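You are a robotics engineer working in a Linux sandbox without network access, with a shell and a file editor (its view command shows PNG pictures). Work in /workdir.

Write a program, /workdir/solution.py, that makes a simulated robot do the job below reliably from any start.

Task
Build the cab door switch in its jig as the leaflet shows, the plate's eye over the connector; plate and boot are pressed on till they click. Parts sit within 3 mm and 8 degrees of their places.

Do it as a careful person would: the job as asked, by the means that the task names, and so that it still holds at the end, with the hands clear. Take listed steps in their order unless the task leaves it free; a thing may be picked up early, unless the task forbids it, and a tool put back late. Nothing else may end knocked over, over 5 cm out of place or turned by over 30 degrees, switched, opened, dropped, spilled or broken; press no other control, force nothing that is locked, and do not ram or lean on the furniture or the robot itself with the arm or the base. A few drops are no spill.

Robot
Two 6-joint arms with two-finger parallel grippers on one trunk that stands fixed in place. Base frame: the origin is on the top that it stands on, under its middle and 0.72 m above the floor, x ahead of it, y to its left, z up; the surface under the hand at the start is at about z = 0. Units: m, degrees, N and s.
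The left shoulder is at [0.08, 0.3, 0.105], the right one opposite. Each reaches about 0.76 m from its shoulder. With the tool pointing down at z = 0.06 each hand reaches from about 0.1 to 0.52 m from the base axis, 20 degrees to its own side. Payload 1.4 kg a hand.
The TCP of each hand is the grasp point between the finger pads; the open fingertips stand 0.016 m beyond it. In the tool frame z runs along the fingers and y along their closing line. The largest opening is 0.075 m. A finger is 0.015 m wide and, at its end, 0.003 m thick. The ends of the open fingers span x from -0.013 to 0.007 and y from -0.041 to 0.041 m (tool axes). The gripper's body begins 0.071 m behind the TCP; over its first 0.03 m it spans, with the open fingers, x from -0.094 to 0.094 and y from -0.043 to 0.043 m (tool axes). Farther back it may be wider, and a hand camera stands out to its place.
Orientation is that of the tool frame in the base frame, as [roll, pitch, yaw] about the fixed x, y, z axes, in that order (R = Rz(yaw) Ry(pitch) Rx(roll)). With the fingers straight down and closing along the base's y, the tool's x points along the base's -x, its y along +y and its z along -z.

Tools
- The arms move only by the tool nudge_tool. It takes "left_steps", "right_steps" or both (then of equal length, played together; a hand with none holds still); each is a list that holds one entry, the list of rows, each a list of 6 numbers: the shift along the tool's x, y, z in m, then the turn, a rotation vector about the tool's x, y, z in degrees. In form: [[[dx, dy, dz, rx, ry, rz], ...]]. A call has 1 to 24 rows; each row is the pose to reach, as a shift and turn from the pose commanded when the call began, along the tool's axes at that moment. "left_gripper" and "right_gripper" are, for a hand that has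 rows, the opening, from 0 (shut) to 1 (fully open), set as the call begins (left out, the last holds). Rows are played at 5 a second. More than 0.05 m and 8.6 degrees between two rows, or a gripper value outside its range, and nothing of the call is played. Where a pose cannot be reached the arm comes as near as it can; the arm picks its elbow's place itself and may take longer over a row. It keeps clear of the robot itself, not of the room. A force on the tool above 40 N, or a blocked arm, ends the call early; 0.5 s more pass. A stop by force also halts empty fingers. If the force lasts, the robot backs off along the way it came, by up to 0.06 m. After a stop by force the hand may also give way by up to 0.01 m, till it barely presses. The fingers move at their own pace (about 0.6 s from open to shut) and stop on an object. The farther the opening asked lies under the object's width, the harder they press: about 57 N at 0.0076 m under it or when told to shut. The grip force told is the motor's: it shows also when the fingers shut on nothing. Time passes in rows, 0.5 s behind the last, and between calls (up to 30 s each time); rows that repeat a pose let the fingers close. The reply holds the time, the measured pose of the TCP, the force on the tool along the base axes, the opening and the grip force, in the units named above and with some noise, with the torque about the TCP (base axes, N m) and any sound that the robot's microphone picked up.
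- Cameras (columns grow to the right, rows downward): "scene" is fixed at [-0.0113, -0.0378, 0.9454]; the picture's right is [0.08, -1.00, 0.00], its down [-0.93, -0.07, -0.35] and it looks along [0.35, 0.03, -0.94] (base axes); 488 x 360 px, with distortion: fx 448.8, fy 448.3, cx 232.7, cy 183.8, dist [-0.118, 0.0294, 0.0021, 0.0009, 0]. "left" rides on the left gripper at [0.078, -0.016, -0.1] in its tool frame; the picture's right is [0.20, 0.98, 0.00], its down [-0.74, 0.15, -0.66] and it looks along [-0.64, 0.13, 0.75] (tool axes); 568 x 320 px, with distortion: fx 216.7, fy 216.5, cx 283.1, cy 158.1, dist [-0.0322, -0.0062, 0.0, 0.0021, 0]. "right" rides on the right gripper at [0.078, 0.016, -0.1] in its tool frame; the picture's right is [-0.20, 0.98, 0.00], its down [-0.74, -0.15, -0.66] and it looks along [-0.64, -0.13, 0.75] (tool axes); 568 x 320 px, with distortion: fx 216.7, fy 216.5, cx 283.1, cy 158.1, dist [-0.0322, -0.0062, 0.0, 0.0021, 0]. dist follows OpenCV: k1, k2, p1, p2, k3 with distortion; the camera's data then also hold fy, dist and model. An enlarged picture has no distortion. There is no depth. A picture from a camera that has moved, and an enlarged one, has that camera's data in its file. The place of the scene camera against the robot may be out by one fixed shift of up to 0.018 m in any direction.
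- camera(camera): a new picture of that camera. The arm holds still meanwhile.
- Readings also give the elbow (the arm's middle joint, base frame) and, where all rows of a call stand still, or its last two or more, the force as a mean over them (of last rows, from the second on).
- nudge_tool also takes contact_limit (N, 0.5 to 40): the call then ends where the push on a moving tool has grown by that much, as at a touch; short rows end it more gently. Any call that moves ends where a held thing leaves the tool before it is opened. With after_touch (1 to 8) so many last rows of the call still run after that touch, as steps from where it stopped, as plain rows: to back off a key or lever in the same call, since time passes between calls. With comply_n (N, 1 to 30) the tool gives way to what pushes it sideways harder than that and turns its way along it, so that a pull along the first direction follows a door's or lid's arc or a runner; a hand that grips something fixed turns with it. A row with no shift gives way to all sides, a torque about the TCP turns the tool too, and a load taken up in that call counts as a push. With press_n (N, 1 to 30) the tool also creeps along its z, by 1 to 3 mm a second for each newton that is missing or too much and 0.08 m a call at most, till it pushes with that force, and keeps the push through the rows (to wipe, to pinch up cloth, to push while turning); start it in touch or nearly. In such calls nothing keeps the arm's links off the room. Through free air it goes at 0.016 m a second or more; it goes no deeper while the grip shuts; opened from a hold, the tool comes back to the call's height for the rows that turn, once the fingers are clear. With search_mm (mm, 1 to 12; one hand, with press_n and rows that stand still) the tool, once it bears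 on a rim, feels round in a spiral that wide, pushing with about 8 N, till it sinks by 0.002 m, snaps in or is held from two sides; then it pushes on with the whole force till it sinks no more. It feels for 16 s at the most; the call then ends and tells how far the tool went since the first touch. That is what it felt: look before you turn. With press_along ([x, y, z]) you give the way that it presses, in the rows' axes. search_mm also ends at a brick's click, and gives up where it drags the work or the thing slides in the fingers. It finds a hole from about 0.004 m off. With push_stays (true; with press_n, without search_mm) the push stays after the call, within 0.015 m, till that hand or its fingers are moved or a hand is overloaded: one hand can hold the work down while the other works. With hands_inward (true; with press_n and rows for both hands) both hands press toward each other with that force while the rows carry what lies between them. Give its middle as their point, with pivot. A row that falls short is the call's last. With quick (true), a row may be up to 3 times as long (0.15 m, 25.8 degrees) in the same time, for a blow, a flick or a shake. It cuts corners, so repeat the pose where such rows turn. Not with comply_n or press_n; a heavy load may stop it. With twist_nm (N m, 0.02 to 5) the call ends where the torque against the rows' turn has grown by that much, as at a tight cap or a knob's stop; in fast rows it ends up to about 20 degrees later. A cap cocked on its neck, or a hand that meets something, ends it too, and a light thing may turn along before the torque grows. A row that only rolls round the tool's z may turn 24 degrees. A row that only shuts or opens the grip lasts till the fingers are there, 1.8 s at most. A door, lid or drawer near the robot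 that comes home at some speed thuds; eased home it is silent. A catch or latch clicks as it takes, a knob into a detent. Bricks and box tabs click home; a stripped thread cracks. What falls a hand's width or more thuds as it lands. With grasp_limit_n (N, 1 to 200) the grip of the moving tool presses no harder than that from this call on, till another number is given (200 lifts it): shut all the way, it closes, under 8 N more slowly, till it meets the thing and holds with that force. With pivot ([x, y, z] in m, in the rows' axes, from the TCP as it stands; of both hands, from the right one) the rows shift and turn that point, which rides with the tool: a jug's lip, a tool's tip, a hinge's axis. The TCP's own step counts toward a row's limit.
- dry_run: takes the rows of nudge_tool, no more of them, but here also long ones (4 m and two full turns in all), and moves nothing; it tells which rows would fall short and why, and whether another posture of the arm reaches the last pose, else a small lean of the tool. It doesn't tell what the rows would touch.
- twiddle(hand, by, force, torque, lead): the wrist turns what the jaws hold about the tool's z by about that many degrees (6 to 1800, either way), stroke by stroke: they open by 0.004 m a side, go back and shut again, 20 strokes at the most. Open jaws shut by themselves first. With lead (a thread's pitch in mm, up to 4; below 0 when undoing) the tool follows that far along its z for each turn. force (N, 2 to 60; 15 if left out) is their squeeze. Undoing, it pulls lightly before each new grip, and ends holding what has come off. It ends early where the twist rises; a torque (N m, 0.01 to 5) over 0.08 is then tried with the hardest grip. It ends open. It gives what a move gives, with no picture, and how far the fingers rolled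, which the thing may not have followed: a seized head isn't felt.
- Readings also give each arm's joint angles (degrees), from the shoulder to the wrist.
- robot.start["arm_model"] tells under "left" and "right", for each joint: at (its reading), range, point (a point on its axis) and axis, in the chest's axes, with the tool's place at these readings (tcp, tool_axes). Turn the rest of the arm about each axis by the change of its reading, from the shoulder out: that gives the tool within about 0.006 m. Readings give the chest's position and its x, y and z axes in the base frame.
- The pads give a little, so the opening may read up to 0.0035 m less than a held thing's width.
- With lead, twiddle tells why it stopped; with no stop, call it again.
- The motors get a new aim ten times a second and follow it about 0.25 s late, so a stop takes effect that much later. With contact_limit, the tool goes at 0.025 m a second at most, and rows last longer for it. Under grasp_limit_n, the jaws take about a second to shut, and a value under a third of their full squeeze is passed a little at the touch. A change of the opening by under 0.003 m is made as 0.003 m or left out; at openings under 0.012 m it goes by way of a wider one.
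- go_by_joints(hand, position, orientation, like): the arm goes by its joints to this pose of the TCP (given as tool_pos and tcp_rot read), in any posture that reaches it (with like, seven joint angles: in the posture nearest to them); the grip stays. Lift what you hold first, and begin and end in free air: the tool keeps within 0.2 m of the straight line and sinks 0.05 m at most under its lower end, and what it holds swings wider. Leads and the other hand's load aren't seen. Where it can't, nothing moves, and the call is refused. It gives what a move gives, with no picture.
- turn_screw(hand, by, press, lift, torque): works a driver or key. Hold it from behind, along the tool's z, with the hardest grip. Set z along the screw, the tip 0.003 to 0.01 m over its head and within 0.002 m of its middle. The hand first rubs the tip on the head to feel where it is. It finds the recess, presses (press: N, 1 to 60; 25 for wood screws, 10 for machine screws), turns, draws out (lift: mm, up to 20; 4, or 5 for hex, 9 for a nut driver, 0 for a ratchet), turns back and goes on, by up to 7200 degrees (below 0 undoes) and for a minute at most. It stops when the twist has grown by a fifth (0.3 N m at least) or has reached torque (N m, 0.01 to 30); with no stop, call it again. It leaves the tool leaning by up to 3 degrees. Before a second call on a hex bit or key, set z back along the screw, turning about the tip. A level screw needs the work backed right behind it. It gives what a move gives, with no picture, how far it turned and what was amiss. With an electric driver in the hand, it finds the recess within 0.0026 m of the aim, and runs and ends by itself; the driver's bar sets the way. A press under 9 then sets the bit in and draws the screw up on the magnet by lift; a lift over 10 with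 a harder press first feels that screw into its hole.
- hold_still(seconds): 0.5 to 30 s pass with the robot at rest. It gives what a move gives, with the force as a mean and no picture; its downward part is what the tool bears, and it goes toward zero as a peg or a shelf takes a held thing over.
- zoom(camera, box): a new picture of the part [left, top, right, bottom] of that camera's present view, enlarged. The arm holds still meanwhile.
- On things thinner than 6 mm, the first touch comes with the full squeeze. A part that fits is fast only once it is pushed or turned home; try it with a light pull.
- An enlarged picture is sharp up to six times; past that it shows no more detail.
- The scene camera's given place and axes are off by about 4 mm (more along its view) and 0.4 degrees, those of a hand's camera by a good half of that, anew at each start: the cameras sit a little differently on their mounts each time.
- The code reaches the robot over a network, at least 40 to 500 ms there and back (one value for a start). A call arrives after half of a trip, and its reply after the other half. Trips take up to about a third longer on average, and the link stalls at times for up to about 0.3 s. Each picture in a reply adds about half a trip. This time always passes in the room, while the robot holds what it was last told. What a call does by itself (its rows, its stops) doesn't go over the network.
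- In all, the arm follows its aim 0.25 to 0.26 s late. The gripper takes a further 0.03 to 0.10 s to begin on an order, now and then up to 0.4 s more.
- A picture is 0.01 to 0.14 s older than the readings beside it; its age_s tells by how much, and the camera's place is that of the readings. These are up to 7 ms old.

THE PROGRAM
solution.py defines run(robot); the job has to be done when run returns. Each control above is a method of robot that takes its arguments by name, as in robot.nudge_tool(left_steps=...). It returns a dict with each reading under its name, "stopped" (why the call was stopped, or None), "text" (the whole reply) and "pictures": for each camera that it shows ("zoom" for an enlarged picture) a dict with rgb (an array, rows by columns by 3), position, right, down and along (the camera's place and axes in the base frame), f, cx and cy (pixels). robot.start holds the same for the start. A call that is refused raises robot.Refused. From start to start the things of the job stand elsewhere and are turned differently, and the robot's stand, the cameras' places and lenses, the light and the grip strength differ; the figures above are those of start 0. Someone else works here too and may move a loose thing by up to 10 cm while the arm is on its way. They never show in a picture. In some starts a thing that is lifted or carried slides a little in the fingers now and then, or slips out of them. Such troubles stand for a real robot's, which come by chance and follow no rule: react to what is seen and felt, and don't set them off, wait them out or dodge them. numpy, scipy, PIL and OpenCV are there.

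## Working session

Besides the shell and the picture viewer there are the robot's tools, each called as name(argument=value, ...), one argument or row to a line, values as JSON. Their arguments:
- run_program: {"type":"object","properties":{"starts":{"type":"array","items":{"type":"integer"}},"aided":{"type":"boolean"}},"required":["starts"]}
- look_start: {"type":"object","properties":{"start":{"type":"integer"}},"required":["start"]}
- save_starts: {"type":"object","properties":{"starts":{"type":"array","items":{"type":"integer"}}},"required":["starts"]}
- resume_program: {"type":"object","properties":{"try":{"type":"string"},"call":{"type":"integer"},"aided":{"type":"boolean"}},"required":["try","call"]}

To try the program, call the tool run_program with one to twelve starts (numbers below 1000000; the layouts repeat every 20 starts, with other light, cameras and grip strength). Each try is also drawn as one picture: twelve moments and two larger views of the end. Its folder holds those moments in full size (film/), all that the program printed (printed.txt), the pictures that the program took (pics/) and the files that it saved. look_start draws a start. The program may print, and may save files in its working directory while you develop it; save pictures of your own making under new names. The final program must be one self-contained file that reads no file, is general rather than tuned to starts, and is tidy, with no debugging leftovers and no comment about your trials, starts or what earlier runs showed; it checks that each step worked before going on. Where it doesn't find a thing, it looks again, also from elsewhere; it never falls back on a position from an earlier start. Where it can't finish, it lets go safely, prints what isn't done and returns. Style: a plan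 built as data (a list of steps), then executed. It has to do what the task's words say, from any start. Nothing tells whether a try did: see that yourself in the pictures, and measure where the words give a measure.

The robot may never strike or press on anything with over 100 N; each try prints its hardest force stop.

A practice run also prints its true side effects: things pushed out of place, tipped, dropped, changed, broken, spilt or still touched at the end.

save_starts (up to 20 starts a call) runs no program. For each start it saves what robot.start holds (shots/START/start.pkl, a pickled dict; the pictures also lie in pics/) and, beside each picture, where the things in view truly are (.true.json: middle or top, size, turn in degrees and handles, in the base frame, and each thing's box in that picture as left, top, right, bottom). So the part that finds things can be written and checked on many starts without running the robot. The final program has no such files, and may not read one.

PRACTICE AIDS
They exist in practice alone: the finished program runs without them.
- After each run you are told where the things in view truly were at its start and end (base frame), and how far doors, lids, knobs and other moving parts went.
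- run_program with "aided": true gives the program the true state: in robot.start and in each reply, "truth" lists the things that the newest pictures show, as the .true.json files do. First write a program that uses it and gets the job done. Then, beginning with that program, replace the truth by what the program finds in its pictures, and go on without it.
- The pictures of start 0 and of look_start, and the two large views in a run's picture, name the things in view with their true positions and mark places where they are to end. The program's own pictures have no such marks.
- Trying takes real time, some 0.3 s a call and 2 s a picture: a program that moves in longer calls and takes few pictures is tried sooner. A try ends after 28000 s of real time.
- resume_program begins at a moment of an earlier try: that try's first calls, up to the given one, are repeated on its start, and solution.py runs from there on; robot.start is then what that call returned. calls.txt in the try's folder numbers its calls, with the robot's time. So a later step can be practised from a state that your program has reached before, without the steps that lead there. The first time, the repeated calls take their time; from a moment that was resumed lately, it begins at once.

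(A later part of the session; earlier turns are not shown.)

```bash
cd /workdir && ls -la . src dev tmp | head -150 && wc -l src/*.py && cat src/a_geometry.py src/b_shapes.py
```

```text
.:
total 92
drwxr-xr-x 10 agent agent  4096 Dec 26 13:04 .
drwxr-xr-x 22 root  root   4096 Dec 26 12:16 ..
drwxr-xr-x  2 agent agent  4096 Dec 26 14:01 __pycache__
drwxr-xr-x  2 agent agent  4096 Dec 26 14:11 dev
drwxr-xr-x  2 agent agent  4096 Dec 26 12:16 pics
drwxr-xr-x 35 agent agent  4096 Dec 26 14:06 runs
drwxr-xr-x 22 agent agent  4096 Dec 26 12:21 shots
-rw-r--r--  1 agent agent 53013 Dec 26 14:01 solution.py
drwxr-xr-x  2 agent agent  4096 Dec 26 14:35 src
drwxr-xr-x  3 agent agent  4096 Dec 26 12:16 start0
drwxr-xr-x  3 agent agent  4096 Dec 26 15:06 tmp

dev:
total 88
drwxr-xr-x  2 agent agent 4096 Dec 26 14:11 .
drwxr-xr-x 10 agent agent 4096 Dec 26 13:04 ..
-rw-r--r--  1 agent agent  547 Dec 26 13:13 aid.py
-rw-r--r--  1 agent agent 2696 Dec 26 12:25 base0.py
-rw-r--r--  1 agent agent  955 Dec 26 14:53 data.py
-rw-r--r--  1 agent agent 6216 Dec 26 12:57 dims.py
-rw-r--r--  1 agent agent  779 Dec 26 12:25 e1.py
-rw-r--r--  1 agent agent 1710 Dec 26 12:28 e2.py
-rw-r--r--  1 agent agent 1932 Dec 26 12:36 e3.py
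-rw-r--r--  1 agent agent 1629 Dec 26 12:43 e4.py
-rw-r--r--  1 agent agent  873 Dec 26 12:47 e5.py
-rw-r--r--  1 agent agent 3489 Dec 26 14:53 fake.py
-rw-r--r--  1 agent agent  934 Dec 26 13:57 hist.py
-rw-r--r--  1 agent agent 1500 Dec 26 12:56 lib.py
-rwxr-xr-x  1 agent agent  177 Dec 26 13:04 mk.sh
-rw-r--r--  1 agent agent 1612 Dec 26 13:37 rec.py
-rw-r--r--  1 agent agent  154 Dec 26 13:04 t1.py
-rw-r--r--  1 agent agent  734 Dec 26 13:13 t2.py
-rw-r--r--  1 agent agent 1576 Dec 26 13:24 t3.py
-rw-r--r--  1 agent agent  760 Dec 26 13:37 t4.py
-rw-r--r--  1 agent agent  386 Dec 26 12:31 util.py

src:
total 80
drwxr-xr-x  2 agent agent  4096 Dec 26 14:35 .
drwxr-xr-x 10 agent agent  4096 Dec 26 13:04 ..
-rw-r--r--  1 agent agent  2265 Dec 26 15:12 a_geometry.py
-rw-r--r--  1 agent agent  5148 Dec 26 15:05 b_shapes.py
-rw-r--r--  1 agent agent 11191 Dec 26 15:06 c_fit.py
-rw-r--r--  1 agent agent  8396 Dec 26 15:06 d_parts.py
-rw-r--r--  1 agent agent 11101 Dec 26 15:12 e_arm.py
-rw-r--r--  1 agent agent  8664 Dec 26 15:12 f_find.py
-rw-r--r--  1 agent agent 11285 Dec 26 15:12 g_bench.py

tmp:
total 268464
drwxr-xr-x  3 agent agent     4096 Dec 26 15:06 .
drwxr-xr-x 10 agent agent     4096 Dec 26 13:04 ..
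-rw-r--r--  1 agent agent  1225497 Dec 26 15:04 a.png
-rw-r--r--  1 agent agent  1688075 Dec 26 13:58 b.png
-rw-r--r--  1 agent agent 11470954 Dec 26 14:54 cal_013_start0.pkl
-rw-r--r--  1 agent agent 11475801 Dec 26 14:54 cal_013_start12.pkl
-rw-r--r--  1 agent agent 11470440 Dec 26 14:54 cal_014_start101.pkl
-rw-r--r--  1 agent agent 11476301 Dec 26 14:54 cal_014_start102.pkl
-rw-r--r--  1 agent agent 11475542 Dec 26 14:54 cal_014_start103.pkl
-rw-r--r--  1 agent agent 11474834 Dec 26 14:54 cal_014_start104.pkl
-rw-r--r--  1 agent agent 11475808 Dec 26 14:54 cal_014_start105.pkl
-rw-r--r--  1 agent agent 11470440 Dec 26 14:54 cal_014_start106.pkl
-rw-r--r--  1 agent agent 11470272 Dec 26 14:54 cal_014_start107.pkl
-rw-r--r--  1 agent agent 11476301 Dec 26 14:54 cal_014_start108.pkl
-rw-r--r--  1 agent agent 11470954 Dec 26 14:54 cal_014_start109.pkl
-rw-r--r--  1 agent agent 11470440 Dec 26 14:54 cal_014_start110.pkl
-rw-r--r--  1 agent agent 11471912 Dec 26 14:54 cal_015_start111.pkl
-rw-r--r--  1 agent agent 11470911 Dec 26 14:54 cal_015_start113.pkl
-rw-r--r--  1 agent agent 11475324 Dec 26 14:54 cal_015_start114.pkl
-rw-r--r--  1 agent agent 12564261 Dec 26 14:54 cal_015_start115.pkl
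-rw-r--r--  1 agent agent 11475324 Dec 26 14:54 cal_015_start116.pkl
-rw-r--r--  1 agent agent 11470781 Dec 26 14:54 cal_015_start117.pkl
-rw-r--r--  1 agent agent 11471420 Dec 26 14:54 cal_015_start118.pkl
-rw-r--r--  1 agent agent 11474834 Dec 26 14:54 cal_015_start119.pkl
-rw-r--r--  1 agent agent      991 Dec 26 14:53 d1.py
-rw-r--r--  1 agent agent      920 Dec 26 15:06 d2.py
-rw-r--r--  1 agent agent     1013 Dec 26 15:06 d3.py
-rw-r--r--  1 agent agent   168061 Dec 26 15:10 det.pkl
-rw-r--r--  1 agent agent      539 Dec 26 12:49 f1.py
-rw-r--r--  1 agent agent     2209 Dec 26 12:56 f2.py
-rw-r--r--  1 agent agent     3082 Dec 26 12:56 f3.py
-rw-r--r--  1 agent agent    12900 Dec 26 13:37 h_job_old.py
-rw-r--r--  1 agent agent      368 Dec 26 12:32 j1.py
-rw-r--r--  1 agent agent     2098 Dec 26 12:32 j2.py
-rw-r--r--  1 agent agent     1042 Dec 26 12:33 j3.py
-rw-r--r--  1 agent agent     2009 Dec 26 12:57 j4.py
-rw-r--r--  1 agent agent     3612 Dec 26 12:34 jig5.pkl
-rw-r--r--  1 agent agent      659 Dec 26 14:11 k.py
-rw-r--r--  1 agent agent     1678 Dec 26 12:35 k1.py
-rw-r--r--  1 agent agent      333 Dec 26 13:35 k2.py
-rw-r--r--  1 agent agent      795 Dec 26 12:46 k3.py
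-rw-r--r--  1 agent agent  3792875 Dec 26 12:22 m0.png
-rw-r--r--  1 agent agent  3438788 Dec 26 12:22 m1.png
-rw-r--r--  1 agent agent  3480620 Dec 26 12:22 m2.png
-rw-r--r--  1 agent agent  3649814 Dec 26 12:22 m3.png
-rw-r--r--  1 agent agent  3604569 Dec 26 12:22 m4.png
-rw-r--r--  1 agent agent     1177 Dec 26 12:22 mont.py
-rw-r--r--  1 agent agent   273002 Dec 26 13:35 moves.pkl
-rw-r--r--  1 agent agent 22785838 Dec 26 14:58 obs.pkl
-rw-r--r--  1 agent agent      328 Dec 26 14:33 p1.py
-rw-r--r--  1 agent agent    40771 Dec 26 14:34 prof
-rw-r--r--  1 agent agent     1678 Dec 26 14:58 s1.py
-rw-r--r--  1 agent agent     2865 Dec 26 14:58 s2.py
-rw-r--r--  1 agent agent     2127 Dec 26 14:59 s3.py
drwxr-xr-x  2 agent agent     4096 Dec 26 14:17 src_v1
-rw-r--r--  1 agent agent      711 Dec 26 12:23 tile.py
-rw-r--r--  1 agent agent      906 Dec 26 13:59 v.py
-rw-r--r--  1 agent agent      253 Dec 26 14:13 v1.py
-rw-r--r--  1 agent agent      402 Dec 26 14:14 v2.py
-rw-r--r--  1 agent agent      945 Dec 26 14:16 v3.py
-rw-r--r--  1 agent agent     1638 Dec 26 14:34 v4.py
-rw-r--r--  1 agent agent      675 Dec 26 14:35 v5.py
-rw-r--r--  1 agent agent      903 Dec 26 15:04 v6.py
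-rw-r--r--  1 agent agent     1184 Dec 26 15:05 v7.py
   89 src/a_geometry.py
  105 src/b_shapes.py
  226 src/c_fit.py
  198 src/d_parts.py
  232 src/e_arm.py
  169 src/f_find.py
  214 src/g_bench.py
 1233 total
import copy
import itertools
from dataclasses import dataclass, field
from functools import cached_property, lru_cache

import cv2
import numpy as np
from scipy.ndimage import maximum_filter1d
from scipy.optimize import least_squares
from scipy.spatial import ConvexHull
from scipy.spatial.transform import Rotation

MM = 1e-3
DEG = np.pi / 180
STEP = np.repeat([MM, DEG], 3)
X, Y, Z = np.eye(3)


# ---------------------------------------------------------------- poses (4 x 4 matrices)

def unit(v):
    return v / np.maximum(np.linalg.norm(v, axis=-1, keepdims=True), 1e-12)


def turn(vector):
    return cv2.Rodrigues(np.asarray(vector, float))[0]


def turn_vector(R):
    return Rotation.from_matrix(R).as_rotvec()


def turn_onto(a, b):
    """The smallest rotation that takes direction a to direction b."""
    axis = np.cross(a, b)
    if np.linalg.norm(axis) < 1e-9:
        axis = np.cross(a, [0.48, 0.6, 0.64])
    return turn(unit(axis) * angle(a, b))


def angle(a, b):
    return np.arctan2(np.linalg.norm(np.cross(a, b)), np.dot(a, b))


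def bearing(v):
    return np.arctan2(v[1], v[0])


def wrap(a):
    return (a + np.pi) % (2 * np.pi) - np.pi


def pose(position=(0, 0, 0), R=np.eye(3)):
    T = np.eye(4)
    T[:3, :3], T[:3, 3] = R, position
    return T


def inv(T):
    return pose(-T[:3, :3].T @ T[:3, 3], T[:3, :3].T)


def apply(T, points):
    return np.asarray(points, float) @ T[:3, :3].T + T[:3, 3]


def shifted(T, shift):
    return pose(T[:3, 3] + shift, T[:3, :3])


def moved(T, step):
    """T shifted by step[:3] and turned about its own origin by step[3:], in the outer axes."""
    return pose(T[:3, 3] + step[:3], turn(step[3:]) @ T[:3, :3])


def difference(A, B):
    """The step with moved(B, step) == A."""
    return np.r_[A[:3, 3] - B[:3, 3], turn_vector(A[:3, :3] @ B[:3, :3].T)]


def with_spin(T, like):
    """T turned about its own z axis so that it faces as nearly as may be as the other pose does."""
    return pose(T[:3, 3], turn_onto(like[:3, 2], T[:3, 2]) @ like[:3, :3])


def hand_axes(heading, pitch=0.0, roll=0.0):
    """Fingers down, camera looking towards heading; pitch swings the fingertips that way."""
    return turn(heading * Z) @ turn(-pitch * Y) @ turn(roll * X) @ np.diag([-1.0, 1, -1])


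# ---------------------------------------------------------------- shapes

class Shape:
    """The edges, round outlines, convex pieces and some inner points of a thing. Built in mm, kept in m.

    An edge point shows where its two faces look to different sides of the line of sight; a sharp
    edge is given two opposite faces, so that it always shows.
    """

    def __init__(self, spacing=1.5):
        self.spacing = spacing
        self.edges = np.zeros((0, 4, 3))
        self.round = np.zeros((0, 6))
        self.corners = np.zeros((0, 3))
        self.inner = np.zeros((0, 3))
        self.solids = []

    @property
    def middle(self):
        return (self.corners.min(axis=0) + self.corners.max(axis=0)) / 2

    def shares(self, length):
        n = max(2, int(round(length / self.spacing)))
        return (np.arange(n)[:, None] + 0.5) / n

    def add(self, points, tangents, faces):
        self.edges = np.vstack([self.edges, np.stack(np.broadcast_arrays(points * MM, unit(tangents), *faces), 1)])

    def line(self, *corners, faces=(Z, -Z)):
        for a, b in zip(np.array(corners, float), np.array(corners[1:], float)):
            self.add(a + self.shares(np.linalg.norm(b - a)) * (b - a), b - a, faces)

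    def loop(self, outline, z):
        self.line(*[(x, y, z) for x, y in list(outline) + [outline[0]]])

    def ring(self, radius, z, x=0.0, y=0.0, arc=(0, 360), slopes=((0, 1), (0, -1))):
        a = (arc[0] + (arc[1] - arc[0]) * self.shares(radius * (arc[1] - arc[0]) * DEG)) * DEG
        out = np.cos(a) * X + np.sin(a) * Y
        self.add([x, y, z] + radius * out, np.cross(Z, out), [nr * out + nz * Z for nr, nz in slopes])

    def solid(self, corners):
        corners = np.array(corners, float) * MM
        hull = ConvexHull(corners)
        self.solids.append(np.unique(hull.equations.round(7), axis=0))
        self.corners = np.vstack([self.corners, corners])
        spots = np.random.default_rng(0).uniform(hull.min_bound, hull.max_bound, (min(int(hull.area * 1e5), 200), 3))
        self.inner = np.vstack([self.inner, spots[(spots @ hull.equations[:, :3].T + hull.equations[:, 3]).max(axis=1) < -0.5 * MM]])

    def block(self, xs, ys, zs, edges=True):
        self.solid(list(itertools.product(xs, ys, zs)))
        if edges:
            outline = rectangle(xs, ys)
            for z in zs:
                self.loop(outline, z)
            for x, y in outline:
                self.line((x, y, zs[0]), (x, y, zs[1]))

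    def post(self, profile, x=0.0, y=0.0):
        a = np.arange(16) * np.pi / 8
        self.solid([(x + r * np.cos(b), y + r * np.sin(b), z) for r, z in profile for b in a])

    def lathe(self, profile, x=0.0, y=0.0):
        """A convex body of revolution about an upright axis; profile is (radius, z) from the bottom up."""
        self.post(profile, x, y)
        profile = np.array(profile, float)
        sides = np.diff(profile, axis=0)
        slopes = np.vstack([(0, -1), unit(sides[:, ::-1] * [1, -1]), (0, 1)])
        for k, (radius, z) in enumerate(profile):
            self.ring(radius, z, x, y, slopes=slopes[k:k + 2])
        for start, side, slope in zip(profile, sides, slopes[1:]):
            along = start + self.shares(np.linalg.norm(side)) * side
            self.round = np.vstack([self.round, np.c_[along * MM, np.tile([x * MM, y * MM, *slope], (len(along), 1))]])

    def outline(self, eye):
        """Edge points and their directions as seen from eye, and which of them show."""
        r, z, x, y, nr, nz = np.repeat(self.round, 2, axis=0).T
        cos = (r * nr - nz * (eye[2] - z)) / np.maximum(nr * np.hypot(eye[0] - x, eye[1] - y), 1e-9)
        a = np.arctan2(eye[1] - y, eye[0] - x) + np.arccos(np.clip(cos, -1, 1)) * np.tile([1, -1], len(self.round))
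        rim = np.c_[x + r * np.cos(a), y + r * np.sin(a), z]
        along = unit(np.cross(np.c_[nr * np.cos(a), nr * np.sin(a), nz], rim - eye))
        points, tangents, first, second = self.edges.transpose(1, 0, 2)
        shows = (first * (eye - points)).sum(axis=1) * (second * (eye - points)).sum(axis=1) <= 0
        return np.vstack([points, rim]), np.vstack([tangents, along]), np.r_[shows, np.abs(cos) < 1]

    def hides(self, eye, points, grow=-0.15 * MM):
        """Which points lie behind or inside the shape, grown by the given margin."""
        hidden, rays = np.zeros(len(points), bool), (points - eye).T
        for planes in self.solids:
            gap = (planes[:, :3] @ eye + planes[:, 3] - grow)[:, None]
            rate = planes[:, :3] @ rays
            if ((gap > 0) & (gap + rate > 0)).all(axis=1).any():
                continue
            t = -gap / np.where(np.abs(rate) < 1e-12, 1e-12, rate)
            hidden |= np.where(rate < 0, t, 0).max(axis=0) < np.minimum(np.where(rate >= 0, t, 1).min(axis=0), 1)
        return hidden

    def gap_to(self, points):
        """A lower bound of each point's distance from the shape; negative inside."""
        return np.min([(p[:, :3] @ points.T + p[:, 3:]).max(axis=0) for p in self.solids], axis=0)


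def rectangle(xs, ys):
    return [(xs[0], ys[0]), (xs[1], ys[0]), (xs[1], ys[1]), (xs[0], ys[1])]
```

```bash
cd /workdir && cat src/c_fit.py src/d_parts.py
```

```text
# ---------------------------------------------------------------- pictures and edge fitting

BORDER = 80


def pick_pixels(image, pixels):
    if np.size(pixels) == 0:
        return np.zeros((0, image.shape[2]))
    flat = np.asarray(pixels, np.float32).reshape(len(pixels), -1, 2)
    values = cv2.remap(image, flat, None, cv2.INTER_LINEAR, borderMode=cv2.BORDER_REPLICATE)
    return values.reshape(np.shape(pixels)[:-1] + image.shape[2:])


class View:
    """A picture with its camera's pose (x right, y down, z along the view)."""

    def __init__(self, picture, camera):
        self.picture = picture
        self.rgb = np.ascontiguousarray(picture["rgb"][:, :, :3])
        self.f, self.centre = picture["f"], np.array([picture["cx"], picture["cy"]])
        self.size = np.array(self.rgb.shape[1::-1])
        self.camera = camera
        self.blockers = []
        self.tone = np.log(self.rgb.astype(np.float32) + 20)
        self.blurs, self.maps, self.fills = {}, {}, {}

    @property
    def eye(self):
        return self.camera[:3, 3]

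    def project(self, points):
        p = (np.asarray(points) - self.eye) @ self.camera[:3, :3]
        return self.centre + self.f * p[..., :2] / np.maximum(p[..., 2:], 1e-3)

    def rays(self, pixels):
        p = (np.atleast_2d(pixels) - self.centre) / self.f
        return unit(np.c_[p, np.ones(len(p))] @ self.camera[:3, :3].T)

    def on_level(self, pixels, z):
        """Where the pixels' rays meet the level plane at height z."""
        rays = self.rays(pixels)
        return self.eye + rays * (z - self.eye[2]) / np.minimum(rays[:, 2:], -1e-3)

    def inside(self, pixels, margin=3):
        return np.all((pixels > margin) & (pixels < self.size - 1 - margin), axis=-1)

    def open_to(self, points, anywhere=False):
        """Which points are in the picture (or anywhere) with nothing known in front of them."""
        seen = self.inside(self.project(points)) | anywhere
        for shape, T, grow in self.blockers:
            back = inv(T)
            seen[seen] = ~shape.hides(apply(back, self.eye), apply(back, points[seen]), grow)
        return seen

    def scale(self, point):
        """Pixels per metre at a point."""
        return self.f / max((point - self.eye) @ self.camera[:3, 2], 0.02)

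    def blurred(self, blur):
        if blur not in self.blurs:
            self.blurs[blur] = cv2.GaussianBlur(self.tone, (0, 0), blur)
        return self.blurs[blur]

    def sample(self, pixels, blur):
        return pick_pixels(self.blurred(blur), pixels)

    @cached_property
    def qualities(self):
        r, g, b = cv2.split(self.blurred(0.6))
        detail = cv2.GaussianBlur(np.abs(r - cv2.GaussianBlur(self.tone[:, :, 0], (0, 0), 1.4)), (0, 0), 1.5)
        return np.dstack([g, r - b, g - (r + b) / 2, detail])

    def colours(self, pixels):
        """Brightness, redness, greenness and the strength of fine detail at the pixels."""
        return pick_pixels(self.qualities, pixels)

    def filled(self, point):
        """The view with the gaps of a wire coil near the point filled in, so that it shows as one body."""
        size = 2 * int(1.7 * MM * self.scale(point) + 1) + 1
        if size not in self.fills:
            disc = cv2.getStructuringElement(cv2.MORPH_ELLIPSE, (size, size))
            tone = cv2.GaussianBlur(self.tone[:, :, 0], (0, 0), 0.6)
            closed, opened = (cv2.morphologyEx(tone, way, disc) for way in (cv2.MORPH_CLOSE, cv2.MORPH_OPEN))
            wiry = cv2.morphologyEx(np.minimum(closed - opened, 0.4), cv2.MORPH_CLOSE, disc)
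            self.fills[size] = np.dstack([0.6 * closed, 1.5 * wiry, 0 * wiry]), {}, {}
        view = copy.copy(self)
        view.tone, view.blurs, view.maps = self.fills[size]
        return view

    def edge_maps(self, scale):
        """How clear (in per cent) an edge of each of eight directions is near each pixel, at about a pixel a mm."""
        shrink = 1 / max(1, round(scale * MM / 0.65) / 2)
        if shrink not in self.maps:
            tone = cv2.resize(self.tone, None, fx=shrink, fy=shrink, interpolation=cv2.INTER_AREA)
            tone = cv2.GaussianBlur(tone, (0, 0), 0.7)
            gx, gy = (cv2.Sobel(tone, -1, dx, 1 - dx, scale=0.25) for dx in (1, 0))
            a, b = (gx * gx - gy * gy).sum(axis=2), 2 * (gx * gy).sum(axis=2)
            size = np.hypot(a, b) ** 0.5
            strength = np.clip((size - 0.025) / 0.12, 0, 1) * (size / (cv2.dilate(size, np.ones((3, 3))) + 1e-6))
            maps = [cv2.dilate(strength * ((1 + np.cos(np.arctan2(b, a) - k * np.pi / 4)) / 2) ** 4, np.ones((3, 3)))
                    for k in range(8)]
            maps = (100 * np.array(maps) - 50 * np.roll(maps, 4, axis=0)).astype(np.int8)
            self.maps[shrink] = np.pad(maps, ((0, 0), (BORDER, BORDER), (BORDER, BORDER)))
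        return shrink, self.maps[shrink]

    def edges_of(self, shape, T, anywhere=False):
        """The shape's visible edge points: indices, places, pixels and normals in the picture."""
        eye = apply(inv(T), self.eye)
        points, tangents, seen = shape.outline(eye)
        seen[seen] = ~shape.hides(eye, points[seen])
        index = np.flatnonzero(seen)
        index = index[self.open_to(apply(T, points[index]), anywhere)]
        places = apply(T, points[index])
        pixels = self.project(places)
        along = unit(self.project(places + 1e-4 * tangents[index] @ T[:3, :3].T) - pixels)
        return index, places, pixels, along[:, ::-1] * [1, -1]

    def steps(self, pixels, normals, reach, keep=4):
        """Offsets and strengths of the clearest steps in tone along each normal."""
        blur = 0.8 if reach < 10 else 1.5
        offsets = np.arange(-np.ceil(reach) - 2, np.ceil(reach) + 3)
        along = normals[:, ::-1] * [1, -1]
        line = pixels[:, None] + offsets[:, None] * normals[:, None]
        lanes = [self.sample(line + k * blur * along[:, None], blur) for k in (-2, 0, 2)]
        tones = sum(lanes) / 3
        across = np.linalg.norm(tones[:, 2:] - tones[:, :-2], axis=2) * blur
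        sideways = np.linalg.norm(lanes[2] - lanes[0], axis=2)[:, 1:-1] / 2
        before, mid, after = across[:, :-2], across[:, 1:-1], across[:, 2:]
        peak = (mid > before) & (mid >= after) & (mid > 1.5 * sideways[:, 1:-1]) & (mid > 0.035)
        where = offsets[2:-2] + 0.5 * (before - after) / np.minimum(before - 2 * mid + after, -1e-9)
        strength = np.where(peak, mid, 0)
        best = np.argsort(-strength, axis=1)[:, :keep]
        return np.take_along_axis(where, best, 1), np.take_along_axis(strength, best, 1)


@dataclass
class Fit:
    pose: np.ndarray
    score: float = 0.0
    seen: int = 0
    information: np.ndarray = field(default_factory=lambda: np.zeros((6, 6)))


def match(where, strength, offset, width):
    """For each edge point the likeliest step near its present offset, and a weight for it."""
    likely = np.minimum(strength / 0.25, 1) ** 0.7 * np.exp(-0.5 * ((where - offset[:, None]) / width) ** 2)
    best = likely.argmax(axis=1)[:, None]
    return np.take_along_axis(where, best, 1)[:, 0], np.take_along_axis(likely, best, 1)[:, 0]


def fit_shape(shape, views, guess, spread, reaches=(4, 2, 1, 0.6), prior=None):
    """Fits a shape's edges to the views.

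    spread says how far each of the six coordinates may stray from the prior (the guess if none
    is given), or is a 6 x 6 information matrix. reaches are the search widths in mm, round by
    round. The score is the share of edge points that found a step in the picture.
    """
    prior = guess if prior is None else prior
    hold = spread if np.ndim(spread) == 2 else np.diag(1 / np.square(spread))
    T, result = guess, Fit(guess)
    for reach in reaches:
        parts = []
        for view in views:
            _, places, pixels, normals = view.edges_of(shape, T)
            if len(places) < 8:
                continue
            scale = view.scale(T[:3, 3])
            p = (places - view.eye) @ view.camera[:3, :3]
            depth = -(normals * p[:, :2]).sum(axis=1) / p[:, 2]
            push = view.f / p[:, 2:] * np.c_[normals, depth] @ view.camera[:3, :3].T
            width = max(reach * MM * scale, 2.0)
            parts.append((np.c_[push, np.cross(places - T[:3, 3], push)], width, scale,
                          *view.steps(pixels, normals, width)))
        if not parts:
            return Fit(guess)
        step, off = np.zeros(6), difference(T, prior)
        for narrow in (0.6, 0.45, 0.35):
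            information, pull = np.zeros((6, 6)), np.zeros(6)
            for J, width, scale, where, strength in parts:
                target, weight = match(where, strength, J @ step, narrow * width)
                weight = weight / (3 * max(narrow * width, 0.2 * MM * scale)) ** 2
                information += J.T @ (J * weight[:, None])
                pull += J.T @ (weight * target)
            step = np.linalg.solve(information + hold, pull - hold @ off)
        T = moved(T, step)
        hits = np.concatenate([
            ((np.abs(where - (J @ step)[:, None]) < max(0.3 * MM * scale, 0.9)) & (strength > 0.05)).any(axis=1)
            for J, width, scale, where, strength in parts])
        result = Fit(T, float(hits.mean()), len(hits), information)
    return result


def slides(reach, axes=(X, Y)):
    """A grid of shifts along two axes."""
    steps = np.linspace(-reach, reach, 2 * int(reach / (0.8 * MM)) + 1)
    return np.stack(np.meshgrid(steps, steps), -1).reshape(-1, 2) @ np.array(axes)


def scan(shape, views, poses, shifts, keep=3):
    """Slides the shape's outline over the views from each pose; gives the best (score, pose) pairs."""
    found, moves = [], {}
    for T in poses:
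        middle, totals, count = apply(T, shape.middle), np.zeros(len(shifts)), 0
        for view in views:
            _, _, pixels, normals = view.edges_of(shape, T, anywhere=True)
            if len(pixels) < 12:
                continue
            shrink, maps = view.edge_maps(view.scale(middle))
            key = (id(view), *middle.round(3))
            if key not in moves:
                move = (view.project(middle + shifts) - view.project(middle)) * shrink
                moves[key] = np.clip(np.round(move), 1 - BORDER, BORDER - 1).astype(int).T
            across, down = moves[key]
            size = (np.ptp(down) + 1, np.ptp(across) + 1)
            windows = np.lib.stride_tricks.sliding_window_view(maps, size, axis=(1, 2))
            bins = np.round(np.arctan2(normals[:, 1], normals[:, 0]) / (np.pi / 8)).astype(int) % 8
            u, v = (np.round((pixels + 0.5) * shrink - 0.5).astype(int) + BORDER + [across.min(), down.min()]).T
            near = (u >= 0) & (u < windows.shape[2]) & (v >= 0) & (v < windows.shape[1])
            total = windows[bins[near], v[near], u[near]].sum(axis=0, dtype=np.int32)
            total = cv2.GaussianBlur(total.astype(np.float32) / 100, (0, 0), 0.8)
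            totals += total[down - down.min(), across - across.min()]
            count += len(pixels)
        if count:
            found.append((totals.max() / count, shifted(T, shifts[totals.argmax()])))
    return sorted(found, key=lambda item: -item[0])[:keep]


# ---------------------------------------------------------------- the jig, the parts and the hand

def jig_shape():
    """Origin under the middle of the base, x towards the pocket's narrow end."""
    s = Shape(2.5)
    s.block((-60, 60), (-36.15, 36.15), (0, 9.8))
    for x, y in itertools.product((-51.35, 51.35), (-27.2, 27.2)):
        s.lathe([(4, 9.8), (4, 13.3)], x, y)
    outer, mouth = rectangle((-28.85, 34.05), (-24, 24)), rectangle((-20.95, 26.15), (-16, 16))
    for outline, z in ((outer, 9.8), (outer, 25), (mouth, 25), (rectangle((-19.45, 24.65), (-14.5, 14.5)), 23.3)):
        s.loop(outline, z)
    for k in range(4):
        s.line((*outer[k], 9.8), (*outer[k], 25))
        s.solid([(*corner, z) for corner in (outer[k], outer[k - 1], mouth[k], mouth[k - 1]) for z in (9.8, 25)])
    for k in (-1, 1):
        s.line((24.65, k * 9.7, 22.7), (10.1, k * 9.7, 22.7), (10.1, k * 14.5, 22.7))
    return s


def housing_shape():
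    """Origin under the bore, x towards the connector."""
    s = Shape()
    s.block((-13.85, 13.85), (-13.85, 13.85), (0, 35.8))
    s.block((13.85, 29.7), (-8.9, 8.9), (0.2, 18.3))
    s.ring(9.55, 35.8)
    s.ring(8.3, 34.4)
    s.line(*[(29.7, y, z) for y, z in ((-7.3, 1.8), (7.3, 1.8), (7.3, 16.7), (-7.3, 16.7), (-7.3, 1.8))])
    return s


def spring_shape():
    s = Shape(1.0)
    s.lathe([(6.8, 0.5), (6.8, 24.6)])
    return s


def plunger_shape():
    s = Shape(1.0)
    s.lathe([(4.2, 0), (4.2, 6.5)])
    s.lathe([(8.1, 6.5), (8.1, 10.1)])
    s.lathe([(6, 10.1), (6, 28.3), (5.6, 29.6), (4.7, 30.6), (3.4, 31)])
    return s


def plate_shape():
    """Origin on the underside in the middle of the collar, x towards the eye."""
    s = Shape(1.3)
    nose = [(42.3 + 11.15 * np.cos(a), 11.15 * np.sin(a)) for a in np.linspace(-78, 78, 9) * DEG]
    body = [nose[-1], (14, 16.65), (-17.1, 16.65), (-17.1, -16.65), (14, -16.65), nose[0]]
    s.solid([(x, y, z) for x, y in body + nose for z in (0, 2)])
    for z in (0, 2):
        s.line(*[(x, y, z) for x, y in body])
        s.ring(11.15, z, 42.3, arc=(-78, 78))
    s.ring(3.1, 2, 42.3)
    s.ring(6.55, 7.1)
    s.lathe([(9, 2), (9, 5.5), (7.6, 7.1)])
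    for k in (-1, 1):
        s.line(*[(x, k * 17.05, z) for x, z in ((-9, 0), (-9, -9.4), (9, -9.4), (9, 0))])
        s.block((-9, 9), (k * 15.5, k * 17.05), (-9.4, 0), edges=False)
    return s


def boot_shape():
    s = Shape(1.0)
    s.lathe([(12.9, 0), (12.9, 8), (12.2, 11.2), (10, 14.8)])
    s.lathe([(10, 14.8), (10.5, 15.8), (7.4, 21.6), (6, 22)])
    return s


def board_shape():
    """The black kit board, which parts may lean or stand on."""
    s = Shape(2.5)
    s.block((-55, 55), (-30, 30), (0, 10))
    s.block((-47, 7), (-9, 9), (10, 22))
    s.lathe([(4, 10), (4, 20)], 36, -14)
    return s


def leaflet_shape(length):
    """A leaning sheet with its foot along the y axis."""
    s = Shape()
    s.solid([(x, y, z) for y in (-length / 2, length / 2) for x, z in ((0, -20), (0, 0), (130, 265), (190, -20))])
    return s


def trunk_shape():
    """The camera post, the arms' feet and the bounds of the work to either side, in the base frame."""
    s = Shape()
    s.block((-300, 900), (-900, -435), (0, 900), edges=False)
    s.block((-300, 900), (480, 900), (0, 900), edges=False)
    s.post([(58, 0), (58, 35), (42, 70)])
    s.post([(42, 70), (30, 600)])
    for y in (-300, 300):
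        s.block((20, 100), (y - 95, y + 95), (0, 6), edges=False)
        s.post([(45, 0), (45, 120)], 70, y)
    return s


@lru_cache(maxsize=None)
def hand_shape(opening):
    """The hand in the tool frame, with the fingers this many mm apart."""
    s = Shape()
    for k in (-1, 1):
        def at(*corners):
            return [(x, k * (opening / 2 + 0.2 + y), z) for x, y, z in corners]
        s.line(*at((5.6, 2.75, 15), (5.95, 7.3, -11.5), (5.8, 23.5, -50)))
        s.line(*at((5.6, 0.2, 15.7), (5.6, 2.2, 15.7)))
        knee = [(5.8, 0, -11.5), (5.8, 7.2, -11.5), (-41, 1.5, -11.5), (-41, 6, -11.5)]
        s.solid(at(*knee, (5.5, 0, 15.7), (5.5, 2.5, 15.7), (-5, 0, 15.7), (-5, 2.5, 15.7)))
        s.solid(at(*knee, *[(x, y, z) for x in (5.7, -95) for y in (3, 23.4) for z in (-53, -71)]))
    s.block((-95, 18), (-45, 45), (-101, -62), edges=False)
    s.block((-95, -10), (-32, 32), (-200, -101), edges=False)
    return s


@lru_cache(maxsize=None)
def hand_points(opening):
    """Points all over the hand, the camera and the wrist, in the tool frame."""
    fingers = [(x, k * (opening / 2 + y), z)
               for z, far, thick in ((16, -5, 3), (11, -12, 4), (6, -18, 5), (0, -26, 6), (-11, -41, 8), (-30, -65, 15), (-53, -95, 24))
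               for x in np.linspace(6, far, 4) for y in (0, thick) for k in (-1, 1)]
    body = itertools.product((-95, -55, -20, 18), (-45, 0, 45), (-65, -101))
    camera = itertools.product((68, 98), (-32, 32), (-92, -130))
    wrist = itertools.product((-95, -10), (-32, 32), (-150, -200))
    return np.array([*fingers, *body, *camera, *wrist]) * MM


@dataclass
class Look:
    """The range of View.colours on a thing, how much of it shows them, and the least contrast of its corners."""
    low: tuple
    high: tuple
    share: float = 1.0
    contrast: float = 0.0

    def holds(self, colours):
        return np.all((colours >= self.low) & (colours <= self.high), axis=-1)


@dataclass(eq=False)
class Part:
    """Lengths are in m, heights in the part's own frame unless said otherwise."""
    name: str
    shape: Shape
    look: Look
    rests: list       # rotation vectors (degrees) to the ways it lies, the usual way first
    sides: tuple      # the directions in which the pads may close on it; none for a round part
    width: float      # between the pads
    grip: float       # height of the point that the pads take
    squeeze: float    # N
    mouth: float      # its height over the housing's bottom where it begins to enter
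    release: float    # ... where it is let go
    spare: float      # how much higher than that it may be let go
    seat: float       # its height when it is home

    @property
    def round(self):
        return not self.sides

    def seen_in(self, view, point):
        return view.filled(point) if self.look is WIRE else view

    def resting(self, rests):
        """All the poses in which it may lie in these ways on the bench, with its middle over the origin."""
        poses = []
        for rest in rests:
            R = turn(np.array(rest) * DEG)
            corners = (self.shape.corners - self.shape.middle) @ R.T
            count = 1 if self.round and abs(R[2, 2]) > 0.99 else int(np.abs(corners[:, :2]).max() / (0.75 * MM))
            for yaw in np.arange(count) * 2 * np.pi / count:
                poses.append(pose(-corners[:, 2].min() * Z, turn(yaw * Z) @ R) @ pose(-self.shape.middle))
        return poses


BROWN = Look((3.5, 0.38, -0.14, 0), (5.3, 1.4, 0.1, 1), 0.65, 0.004)
WIRE = Look((3.6, -0.9, -0.1, 0.016), (6, 0.4, 0.14, 1), 0.9, 0.003)
WHITE = Look((4.6, -0.2, -0.05, 0), (6, 0.38, 0.12, 0.045), 0.75, 0.0005)
STEEL = Look((4.2, -0.3, -0.06, 0), (6, 0.48, 0.14, 1), 0.55, 0.02)
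BLACK = Look((0, -0.25, -0.08, 0), (4.5, 0.28, 0.08, 1), 0.7, 0.005)
SLATE = Look((3.3, -0.3, -0.07, 0), (4.8, 0.33, 0.07, 1))
GREEN = Look((0, -0.5, 0.13, 0), (6, 0.25, 1, 1))

UPRIGHT = (0, 0, 0)
HOUSING = Part("housing", housing_shape(), BROWN, [UPRIGHT, (90, 0, 0), (-90, 0, 0), (0, -90, 0), (180, 0, 0)],
               (X, Y), width=0.028, grip=0.028, squeeze=35, mouth=0.013, release=0.0, spare=0.0, seat=0.0)
SPRING = Part("spring", spring_shape(), WIRE, [UPRIGHT, (0, 90, 0)],
              (), width=0.0136, grip=0.021, squeeze=15, mouth=0.036, release=0.022, spare=0.008, seat=0.006)
PLUNGER = Part("plunger", plunger_shape(), WHITE, [UPRIGHT, (0, 97, 0)],
               (), width=0.012, grip=0.024, squeeze=15, mouth=0.036, release=0.026, spare=0.002, seat=0.0245)
PLATE = Part("plate", plate_shape(), STEEL, [(0, 12, 0), (0, -12, 0), (0, 172, 0)],
             (Y,), width=0.034, grip=-0.002, squeeze=35, mouth=0.057, release=0.037, spare=0.0, seat=0.036)
BOOT = Part("boot", boot_shape(), BLACK, [UPRIGHT, (0, 104, 0)],
            (), width=0.026, grip=0.009, squeeze=5, mouth=0.057, release=0.041, spare=0.003, seat=0.038)
PARTS = [HOUSING, SPRING, PLUNGER, PLATE, BOOT]
JIG, BOARD, TRUNK = jig_shape(), board_shape(), trunk_shape()
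POCKET = pose([-0.0054, 0, 0.012])
```

```bash
cd /workdir && cat src/e_arm.py
```

```text
# ---------------------------------------------------------------- the arms

JOINTS = [0, 1, 3, 4, 5, 6]
APPROACH = np.array([1, 1, 1, -1, 1, 1])
RUN_UP = np.array([1.0, 1.8, 1.5, 1.5, 1.5, 1.5]) * DEG
EASE = (1, 1, 0.6, 0.3, 0.15, 0.05, 0)
DRAG = np.array([0.15, 0.57, 0.2, 0.2, 0.3, 0.25]) * DEG
STIFFNESS = np.array([80, 80, 80, 10, 10, 10])
TIP = 16 * MM


class Trouble(Exception):
    """Something did not go as planned."""


class Lost(Trouble):
    """A part could not be found."""


def snapped(said):
    return "snap" in said or "click" in said


def shortfall(shares):
    """Grows as any of the shares falls below one."""
    return np.square(np.maximum(1 - np.asarray(shares), 0)).sum()


def camera_pose(picture):
    u, _, v = np.linalg.svd(np.c_[picture["right"], picture["down"], picture["along"]])
    return pose(picture["position"], u @ v)


class Arm:
    """One arm. Joint vectors are in the motors' readings; poses are true ones, as far as known.

    offsets are the errors of the readings, and fix is what a recent look at the jig has added to
    them. aim is what the motors were last told, and drag the part of it that friction takes up.
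    """

    def __init__(self, robot, side):
        self.robot, self.side = robot, side
        self.sign = 1 if side == "left" else -1
        start = robot.start
        model, chest = start["arm_model"][side], np.array(start["chest position"])
        self.axes = unit(np.array(model["axis"])[JOINTS])
        self.points = np.array(model["point"])[JOINTS] + chest
        self.zero = np.array(model["at"])[JOINTS] * DEG
        self.limits = np.array(model["range"])[JOINTS].T * DEG
        u, _, v = np.linalg.svd(np.array(model["tool_axes"]).T)
        self.home = pose(model["tcp"] + chest, u @ v)
        self.base = self.points[0] * [1, 1, 0]
        self.offsets = np.zeros(6)
        self.fix = np.eye(4)
        self.take(start)
        self.aim, self.drag = self.joints, np.zeros(6)
        self.lens = start["pictures"][side]
        self.mount = inv(self.forward(self.joints)) @ camera_pose(self.lens)
        self.knows_fingers = False
        self.sightings = []

    # Kinematics

    def forward(self, joints, jacobian=False):
        T, axes, points = np.eye(4), [], []
        for axis, point, swing in zip(self.axes, self.points, joints - self.zero):
            axes.append(T[:3, :3] @ axis)
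            points.append(T[:3, :3] @ point + T[:3, 3])
            R = turn(axis * swing)
            T = T @ pose(point - R @ point, R)
        T = T @ self.home
        return (T, np.c_[np.cross(axes, T[:3, 3] - np.array(points)), axes].T) if jacobian else T

    def nearest(self, tool, joints=None):
        """The joint angles that bring the tool nearest to a pose, its place counting most."""
        if joints is None:
            joints = self.zero.copy()
            joints[0] += self.axes[0, 2] * bearing(apply(tool, [-0.045, 0, -0.13]) - self.base)
            joints[5] += self.axes[5, 2] * wrap(bearing(tool[:3, 1]) - bearing(self.forward(joints)[:3, 1]))
        goal, weights = inv(self.fix) @ tool, np.repeat([1, 0.1], 3)
        low, high = self.limits + [[DEG], [-DEG]]
        for _ in range(20):
            joints = np.clip(joints, low, high)
            T, J = self.forward(joints + self.offsets, True)
            J, miss = J * weights[:, None], difference(goal, T) * weights
            pull = J.T @ miss
            J = J * ~((joints <= low) & (pull < 0) | (joints >= high) & (pull > 0))
            step = np.linalg.solve(J.T @ J + (1e-6 + miss @ miss) * np.eye(6), J.T @ miss)
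            if np.abs(step).max() < 1e-4:
                break
            joints = joints + step * min(1, 0.5 / np.abs(step).max())
        return np.clip(joints, low, high)

    def tool_at(self, joints):
        return self.fix @ self.forward(joints + self.offsets)

    @property
    def tool(self):
        return self.tool_at(self.joints)

    def joints_for(self, tool):
        """The joint angles for a tool pose, or None where it is out of reach."""
        joints = self.nearest(tool)
        miss = difference(self.tool_at(joints), tool) / STEP
        return joints if np.abs(miss).max() < 0.3 else None

    def strain(self, joints):
        """Grows as joints near their ends, as the arm stretches and as the elbow swings out to the side."""
        room = np.minimum(joints - self.limits[0], self.limits[1] - joints) / (np.array([10, 10, 10, 4, 10, 10]) * DEG)
        swing, lean = (turn(self.axes[k] * (joints[k] - self.zero[k])) for k in (0, 1))
        elbow = self.points[0] + swing @ (self.points[1] - self.points[0] + lean @ (self.points[2] - self.points[1]))
        return shortfall([*room, joints[2] / (50 * DEG)]) + 4 * shortfall([(0.4 + elbow[1]) / 0.04])

    # Moving

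    def take(self, reply):
        self.reply = reply
        read = pose(reply[self.side + "_tool_pos"],
                    Rotation.from_euler("xyz", reply[self.side + "_tcp_rot"], degrees=True).as_matrix())
        rough = np.array(reply[self.side + "_joint angles"])[JOINTS] * DEG
        T, J = self.forward(rough, True)
        J, miss = J / STEP[:, None], difference(read, T) / STEP
        self.joints = rough + np.linalg.solve(J.T @ J + np.eye(6) / DEG ** 2, J.T @ miss)
        self.opening = max(reply[self.side + "_opening"], 0)
        self.force = np.array(reply[self.side + "_contact_force"])

    def play(self, aims, opening=None, **options):
        """Sends joint aims as rows, and returns what the robot said."""
        said = ""
        if opening is not None:
            options[self.side + "_gripper"] = float(np.clip(opening / 0.075, 0, 1))
        for first in range(0, len(aims), 24):
            chunk, back = aims[first:first + 24], inv(self.forward(self.aim))
            rows = [(difference(back @ self.forward(aim), np.eye(4)) / np.repeat([1, DEG], 3)).tolist() for aim in chunk]
            reply = self.robot.nudge_tool(**{self.side + "_steps": [rows]}, **options)
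            self.take(reply)
            said += reply["text"].lower()
            self.aim = chunk[-1]
            if reply["stopped"] or "short by" in said:
                print('   !!',self.side,reply["stopped"],said[said.find('row'):][:120] if 'short by' in said else '')
                self.aim, self.drag = self.joints, np.zeros(6)
                break
        return said

    def spaced(self, waypoints):
        """Joint aims through the waypoints, within the joints' ranges and no farther apart than a row may be."""
        aims, last = [], self.aim
        for goal in waypoints:
            goal = np.clip(goal, *(self.limits + [[0.3 * DEG], [-0.3 * DEG]]))
            steps = [self.forward(joints, True)[1] @ (goal - last) for joints in (last, goal)]
            length = max(max(np.linalg.norm(s[:3]) / 0.03, np.linalg.norm(s[3:]) / (7 * DEG)) for s in steps)
            aims += list(np.linspace(last, goal, int(length) + 2)[1:])
            last = goal
        return aims

    def line(self, goal, joints, stride=0.02):
        """Joint angles along a straight line from where the joints put the tool."""
        start = self.tool_at(joints)
        step, path = difference(goal, start), []
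        count = int(max(np.linalg.norm(step[:3]) / stride, np.linalg.norm(step[3:]) / (6 * DEG))) + 1
        for k in range(count):
            joints = self.nearest(moved(start, step * (k + 1) / count), joints)
            path.append(joints)
        return path

    def land(self, joints, which=np.ones(6), by=(), **options):
        """Runs the chosen joints up to their angles from the usual side, so that friction acts as foreseen."""
        goal = np.where(which, joints + APPROACH * DRAG, self.aim - self.drag)
        self.drag = which * APPROACH * DRAG
        self.play(self.spaced([*by, *(goal - share * which * APPROACH * RUN_UP for share in EASE)]), **options)
        self.aim = self.aim - 0.4 * which * np.clip(joints - self.joints, -2 * DEG, 2 * DEG)

    def follow(self, path, **options):
        """Moves the joints along a short path from where they are, allowing for friction."""
        rest = self.aim - self.drag - self.joints
        self.drag = DRAG * np.clip((path[-1] - self.joints) / (0.15 * DEG), -1, 1)
        return self.play(self.spaced([joints + rest + self.drag for joints in path]), **options)

    def glide(self, goal, stride=0.006, **options):
        return self.follow(self.line(goal, self.joints, stride), **options)

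    def press(self, point, most, travel):
        """Pushes straight down on a point ever harder, till something snaps or gives way; tells if it snapped."""
        start, rest, said = self.tool, self.aim, ""
        force = np.r_[-Z, np.cross(point - start[:3, 3], -Z)]
        give = self.forward(self.joints, True)[1].T @ force / STIFFNESS
        for push in np.arange(0, most, 4.0):
            said = self.play(self.spaced([rest + (push + more) * give for more in (2, 4, 4)]))
            print('    press',push+4,self.force,((self.tool[:3,3]-start[:3,3])/MM).round(1),'snap' in said)
            if snapped(said) or self.reply["stopped"] or start[2, 3] - self.tool[2, 3] > travel:
                break
        self.drag = np.zeros(6)
        return snapped(said + self.play(self.spaced(np.linspace(self.aim, self.joints, 5)[1:])))

    def grip(self, opening, force=200):
        return self.play([self.aim] * 2, opening, grasp_limit_n=force)

    # Seeing

    def blocker(self):
        return hand_shape(round(self.opening / MM)), self.tool, 0.8 * MM

    def picture(self, box):
        reply = self.robot.zoom(camera=self.side, box=[float(b) for b in box])
        view = View(reply["pictures"]["zoom"], self.tool @ self.mount)
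        view.blockers = [self.blocker()]
        return view

    def look_at(self, points, margin=0.008):
        """An enlarged picture that holds the points."""
        p = apply(inv(self.tool @ self.mount), points)
        size = np.array(self.lens["rgb"].shape[1::-1], float)
        pixels = [self.lens["cx"], self.lens["cy"]] + self.lens["f"] * p[:, :2] / np.maximum(p[:, 2:], 0.03)
        pad = self.lens["f"] * margin / max(p[:, 2].mean(), 0.03)
        low, high = np.clip([pixels.min(axis=0) - pad, pixels.max(axis=0) + pad], 0, size)
        half = size * np.clip(((high - low) / size).max(), 1 / 6, 1) / 2
        centre = np.clip((low + high) / 2, half, size - half)
        return self.picture([*(centre - half), *(centre + half)])

    def find_own_fingers(self):
        """Corrects the camera's mount by where the fingers show."""
        fingers = hand_shape(round(self.opening / MM))
        view = self.look_at(apply(self.tool, fingers.edges[fingers.edges[:, 0, 2] > -0.03, 0]))
        view.camera, view.blockers = self.mount, []
        spread = [3 * MM] * 3 + [0.15 * DEG] * 3
        fits = [fit_shape(fingers, [view], pose(x * X), spread, (6, 4, 2, 1, 0.6), np.eye(4)) for x in (-0.005, 0, 0.005)]
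        best = max(fits, key=lambda fit: fit.score)
        if best.score > 0.5:
            self.mount = inv(best.pose) @ self.mount
        return best.score > 0.5
```

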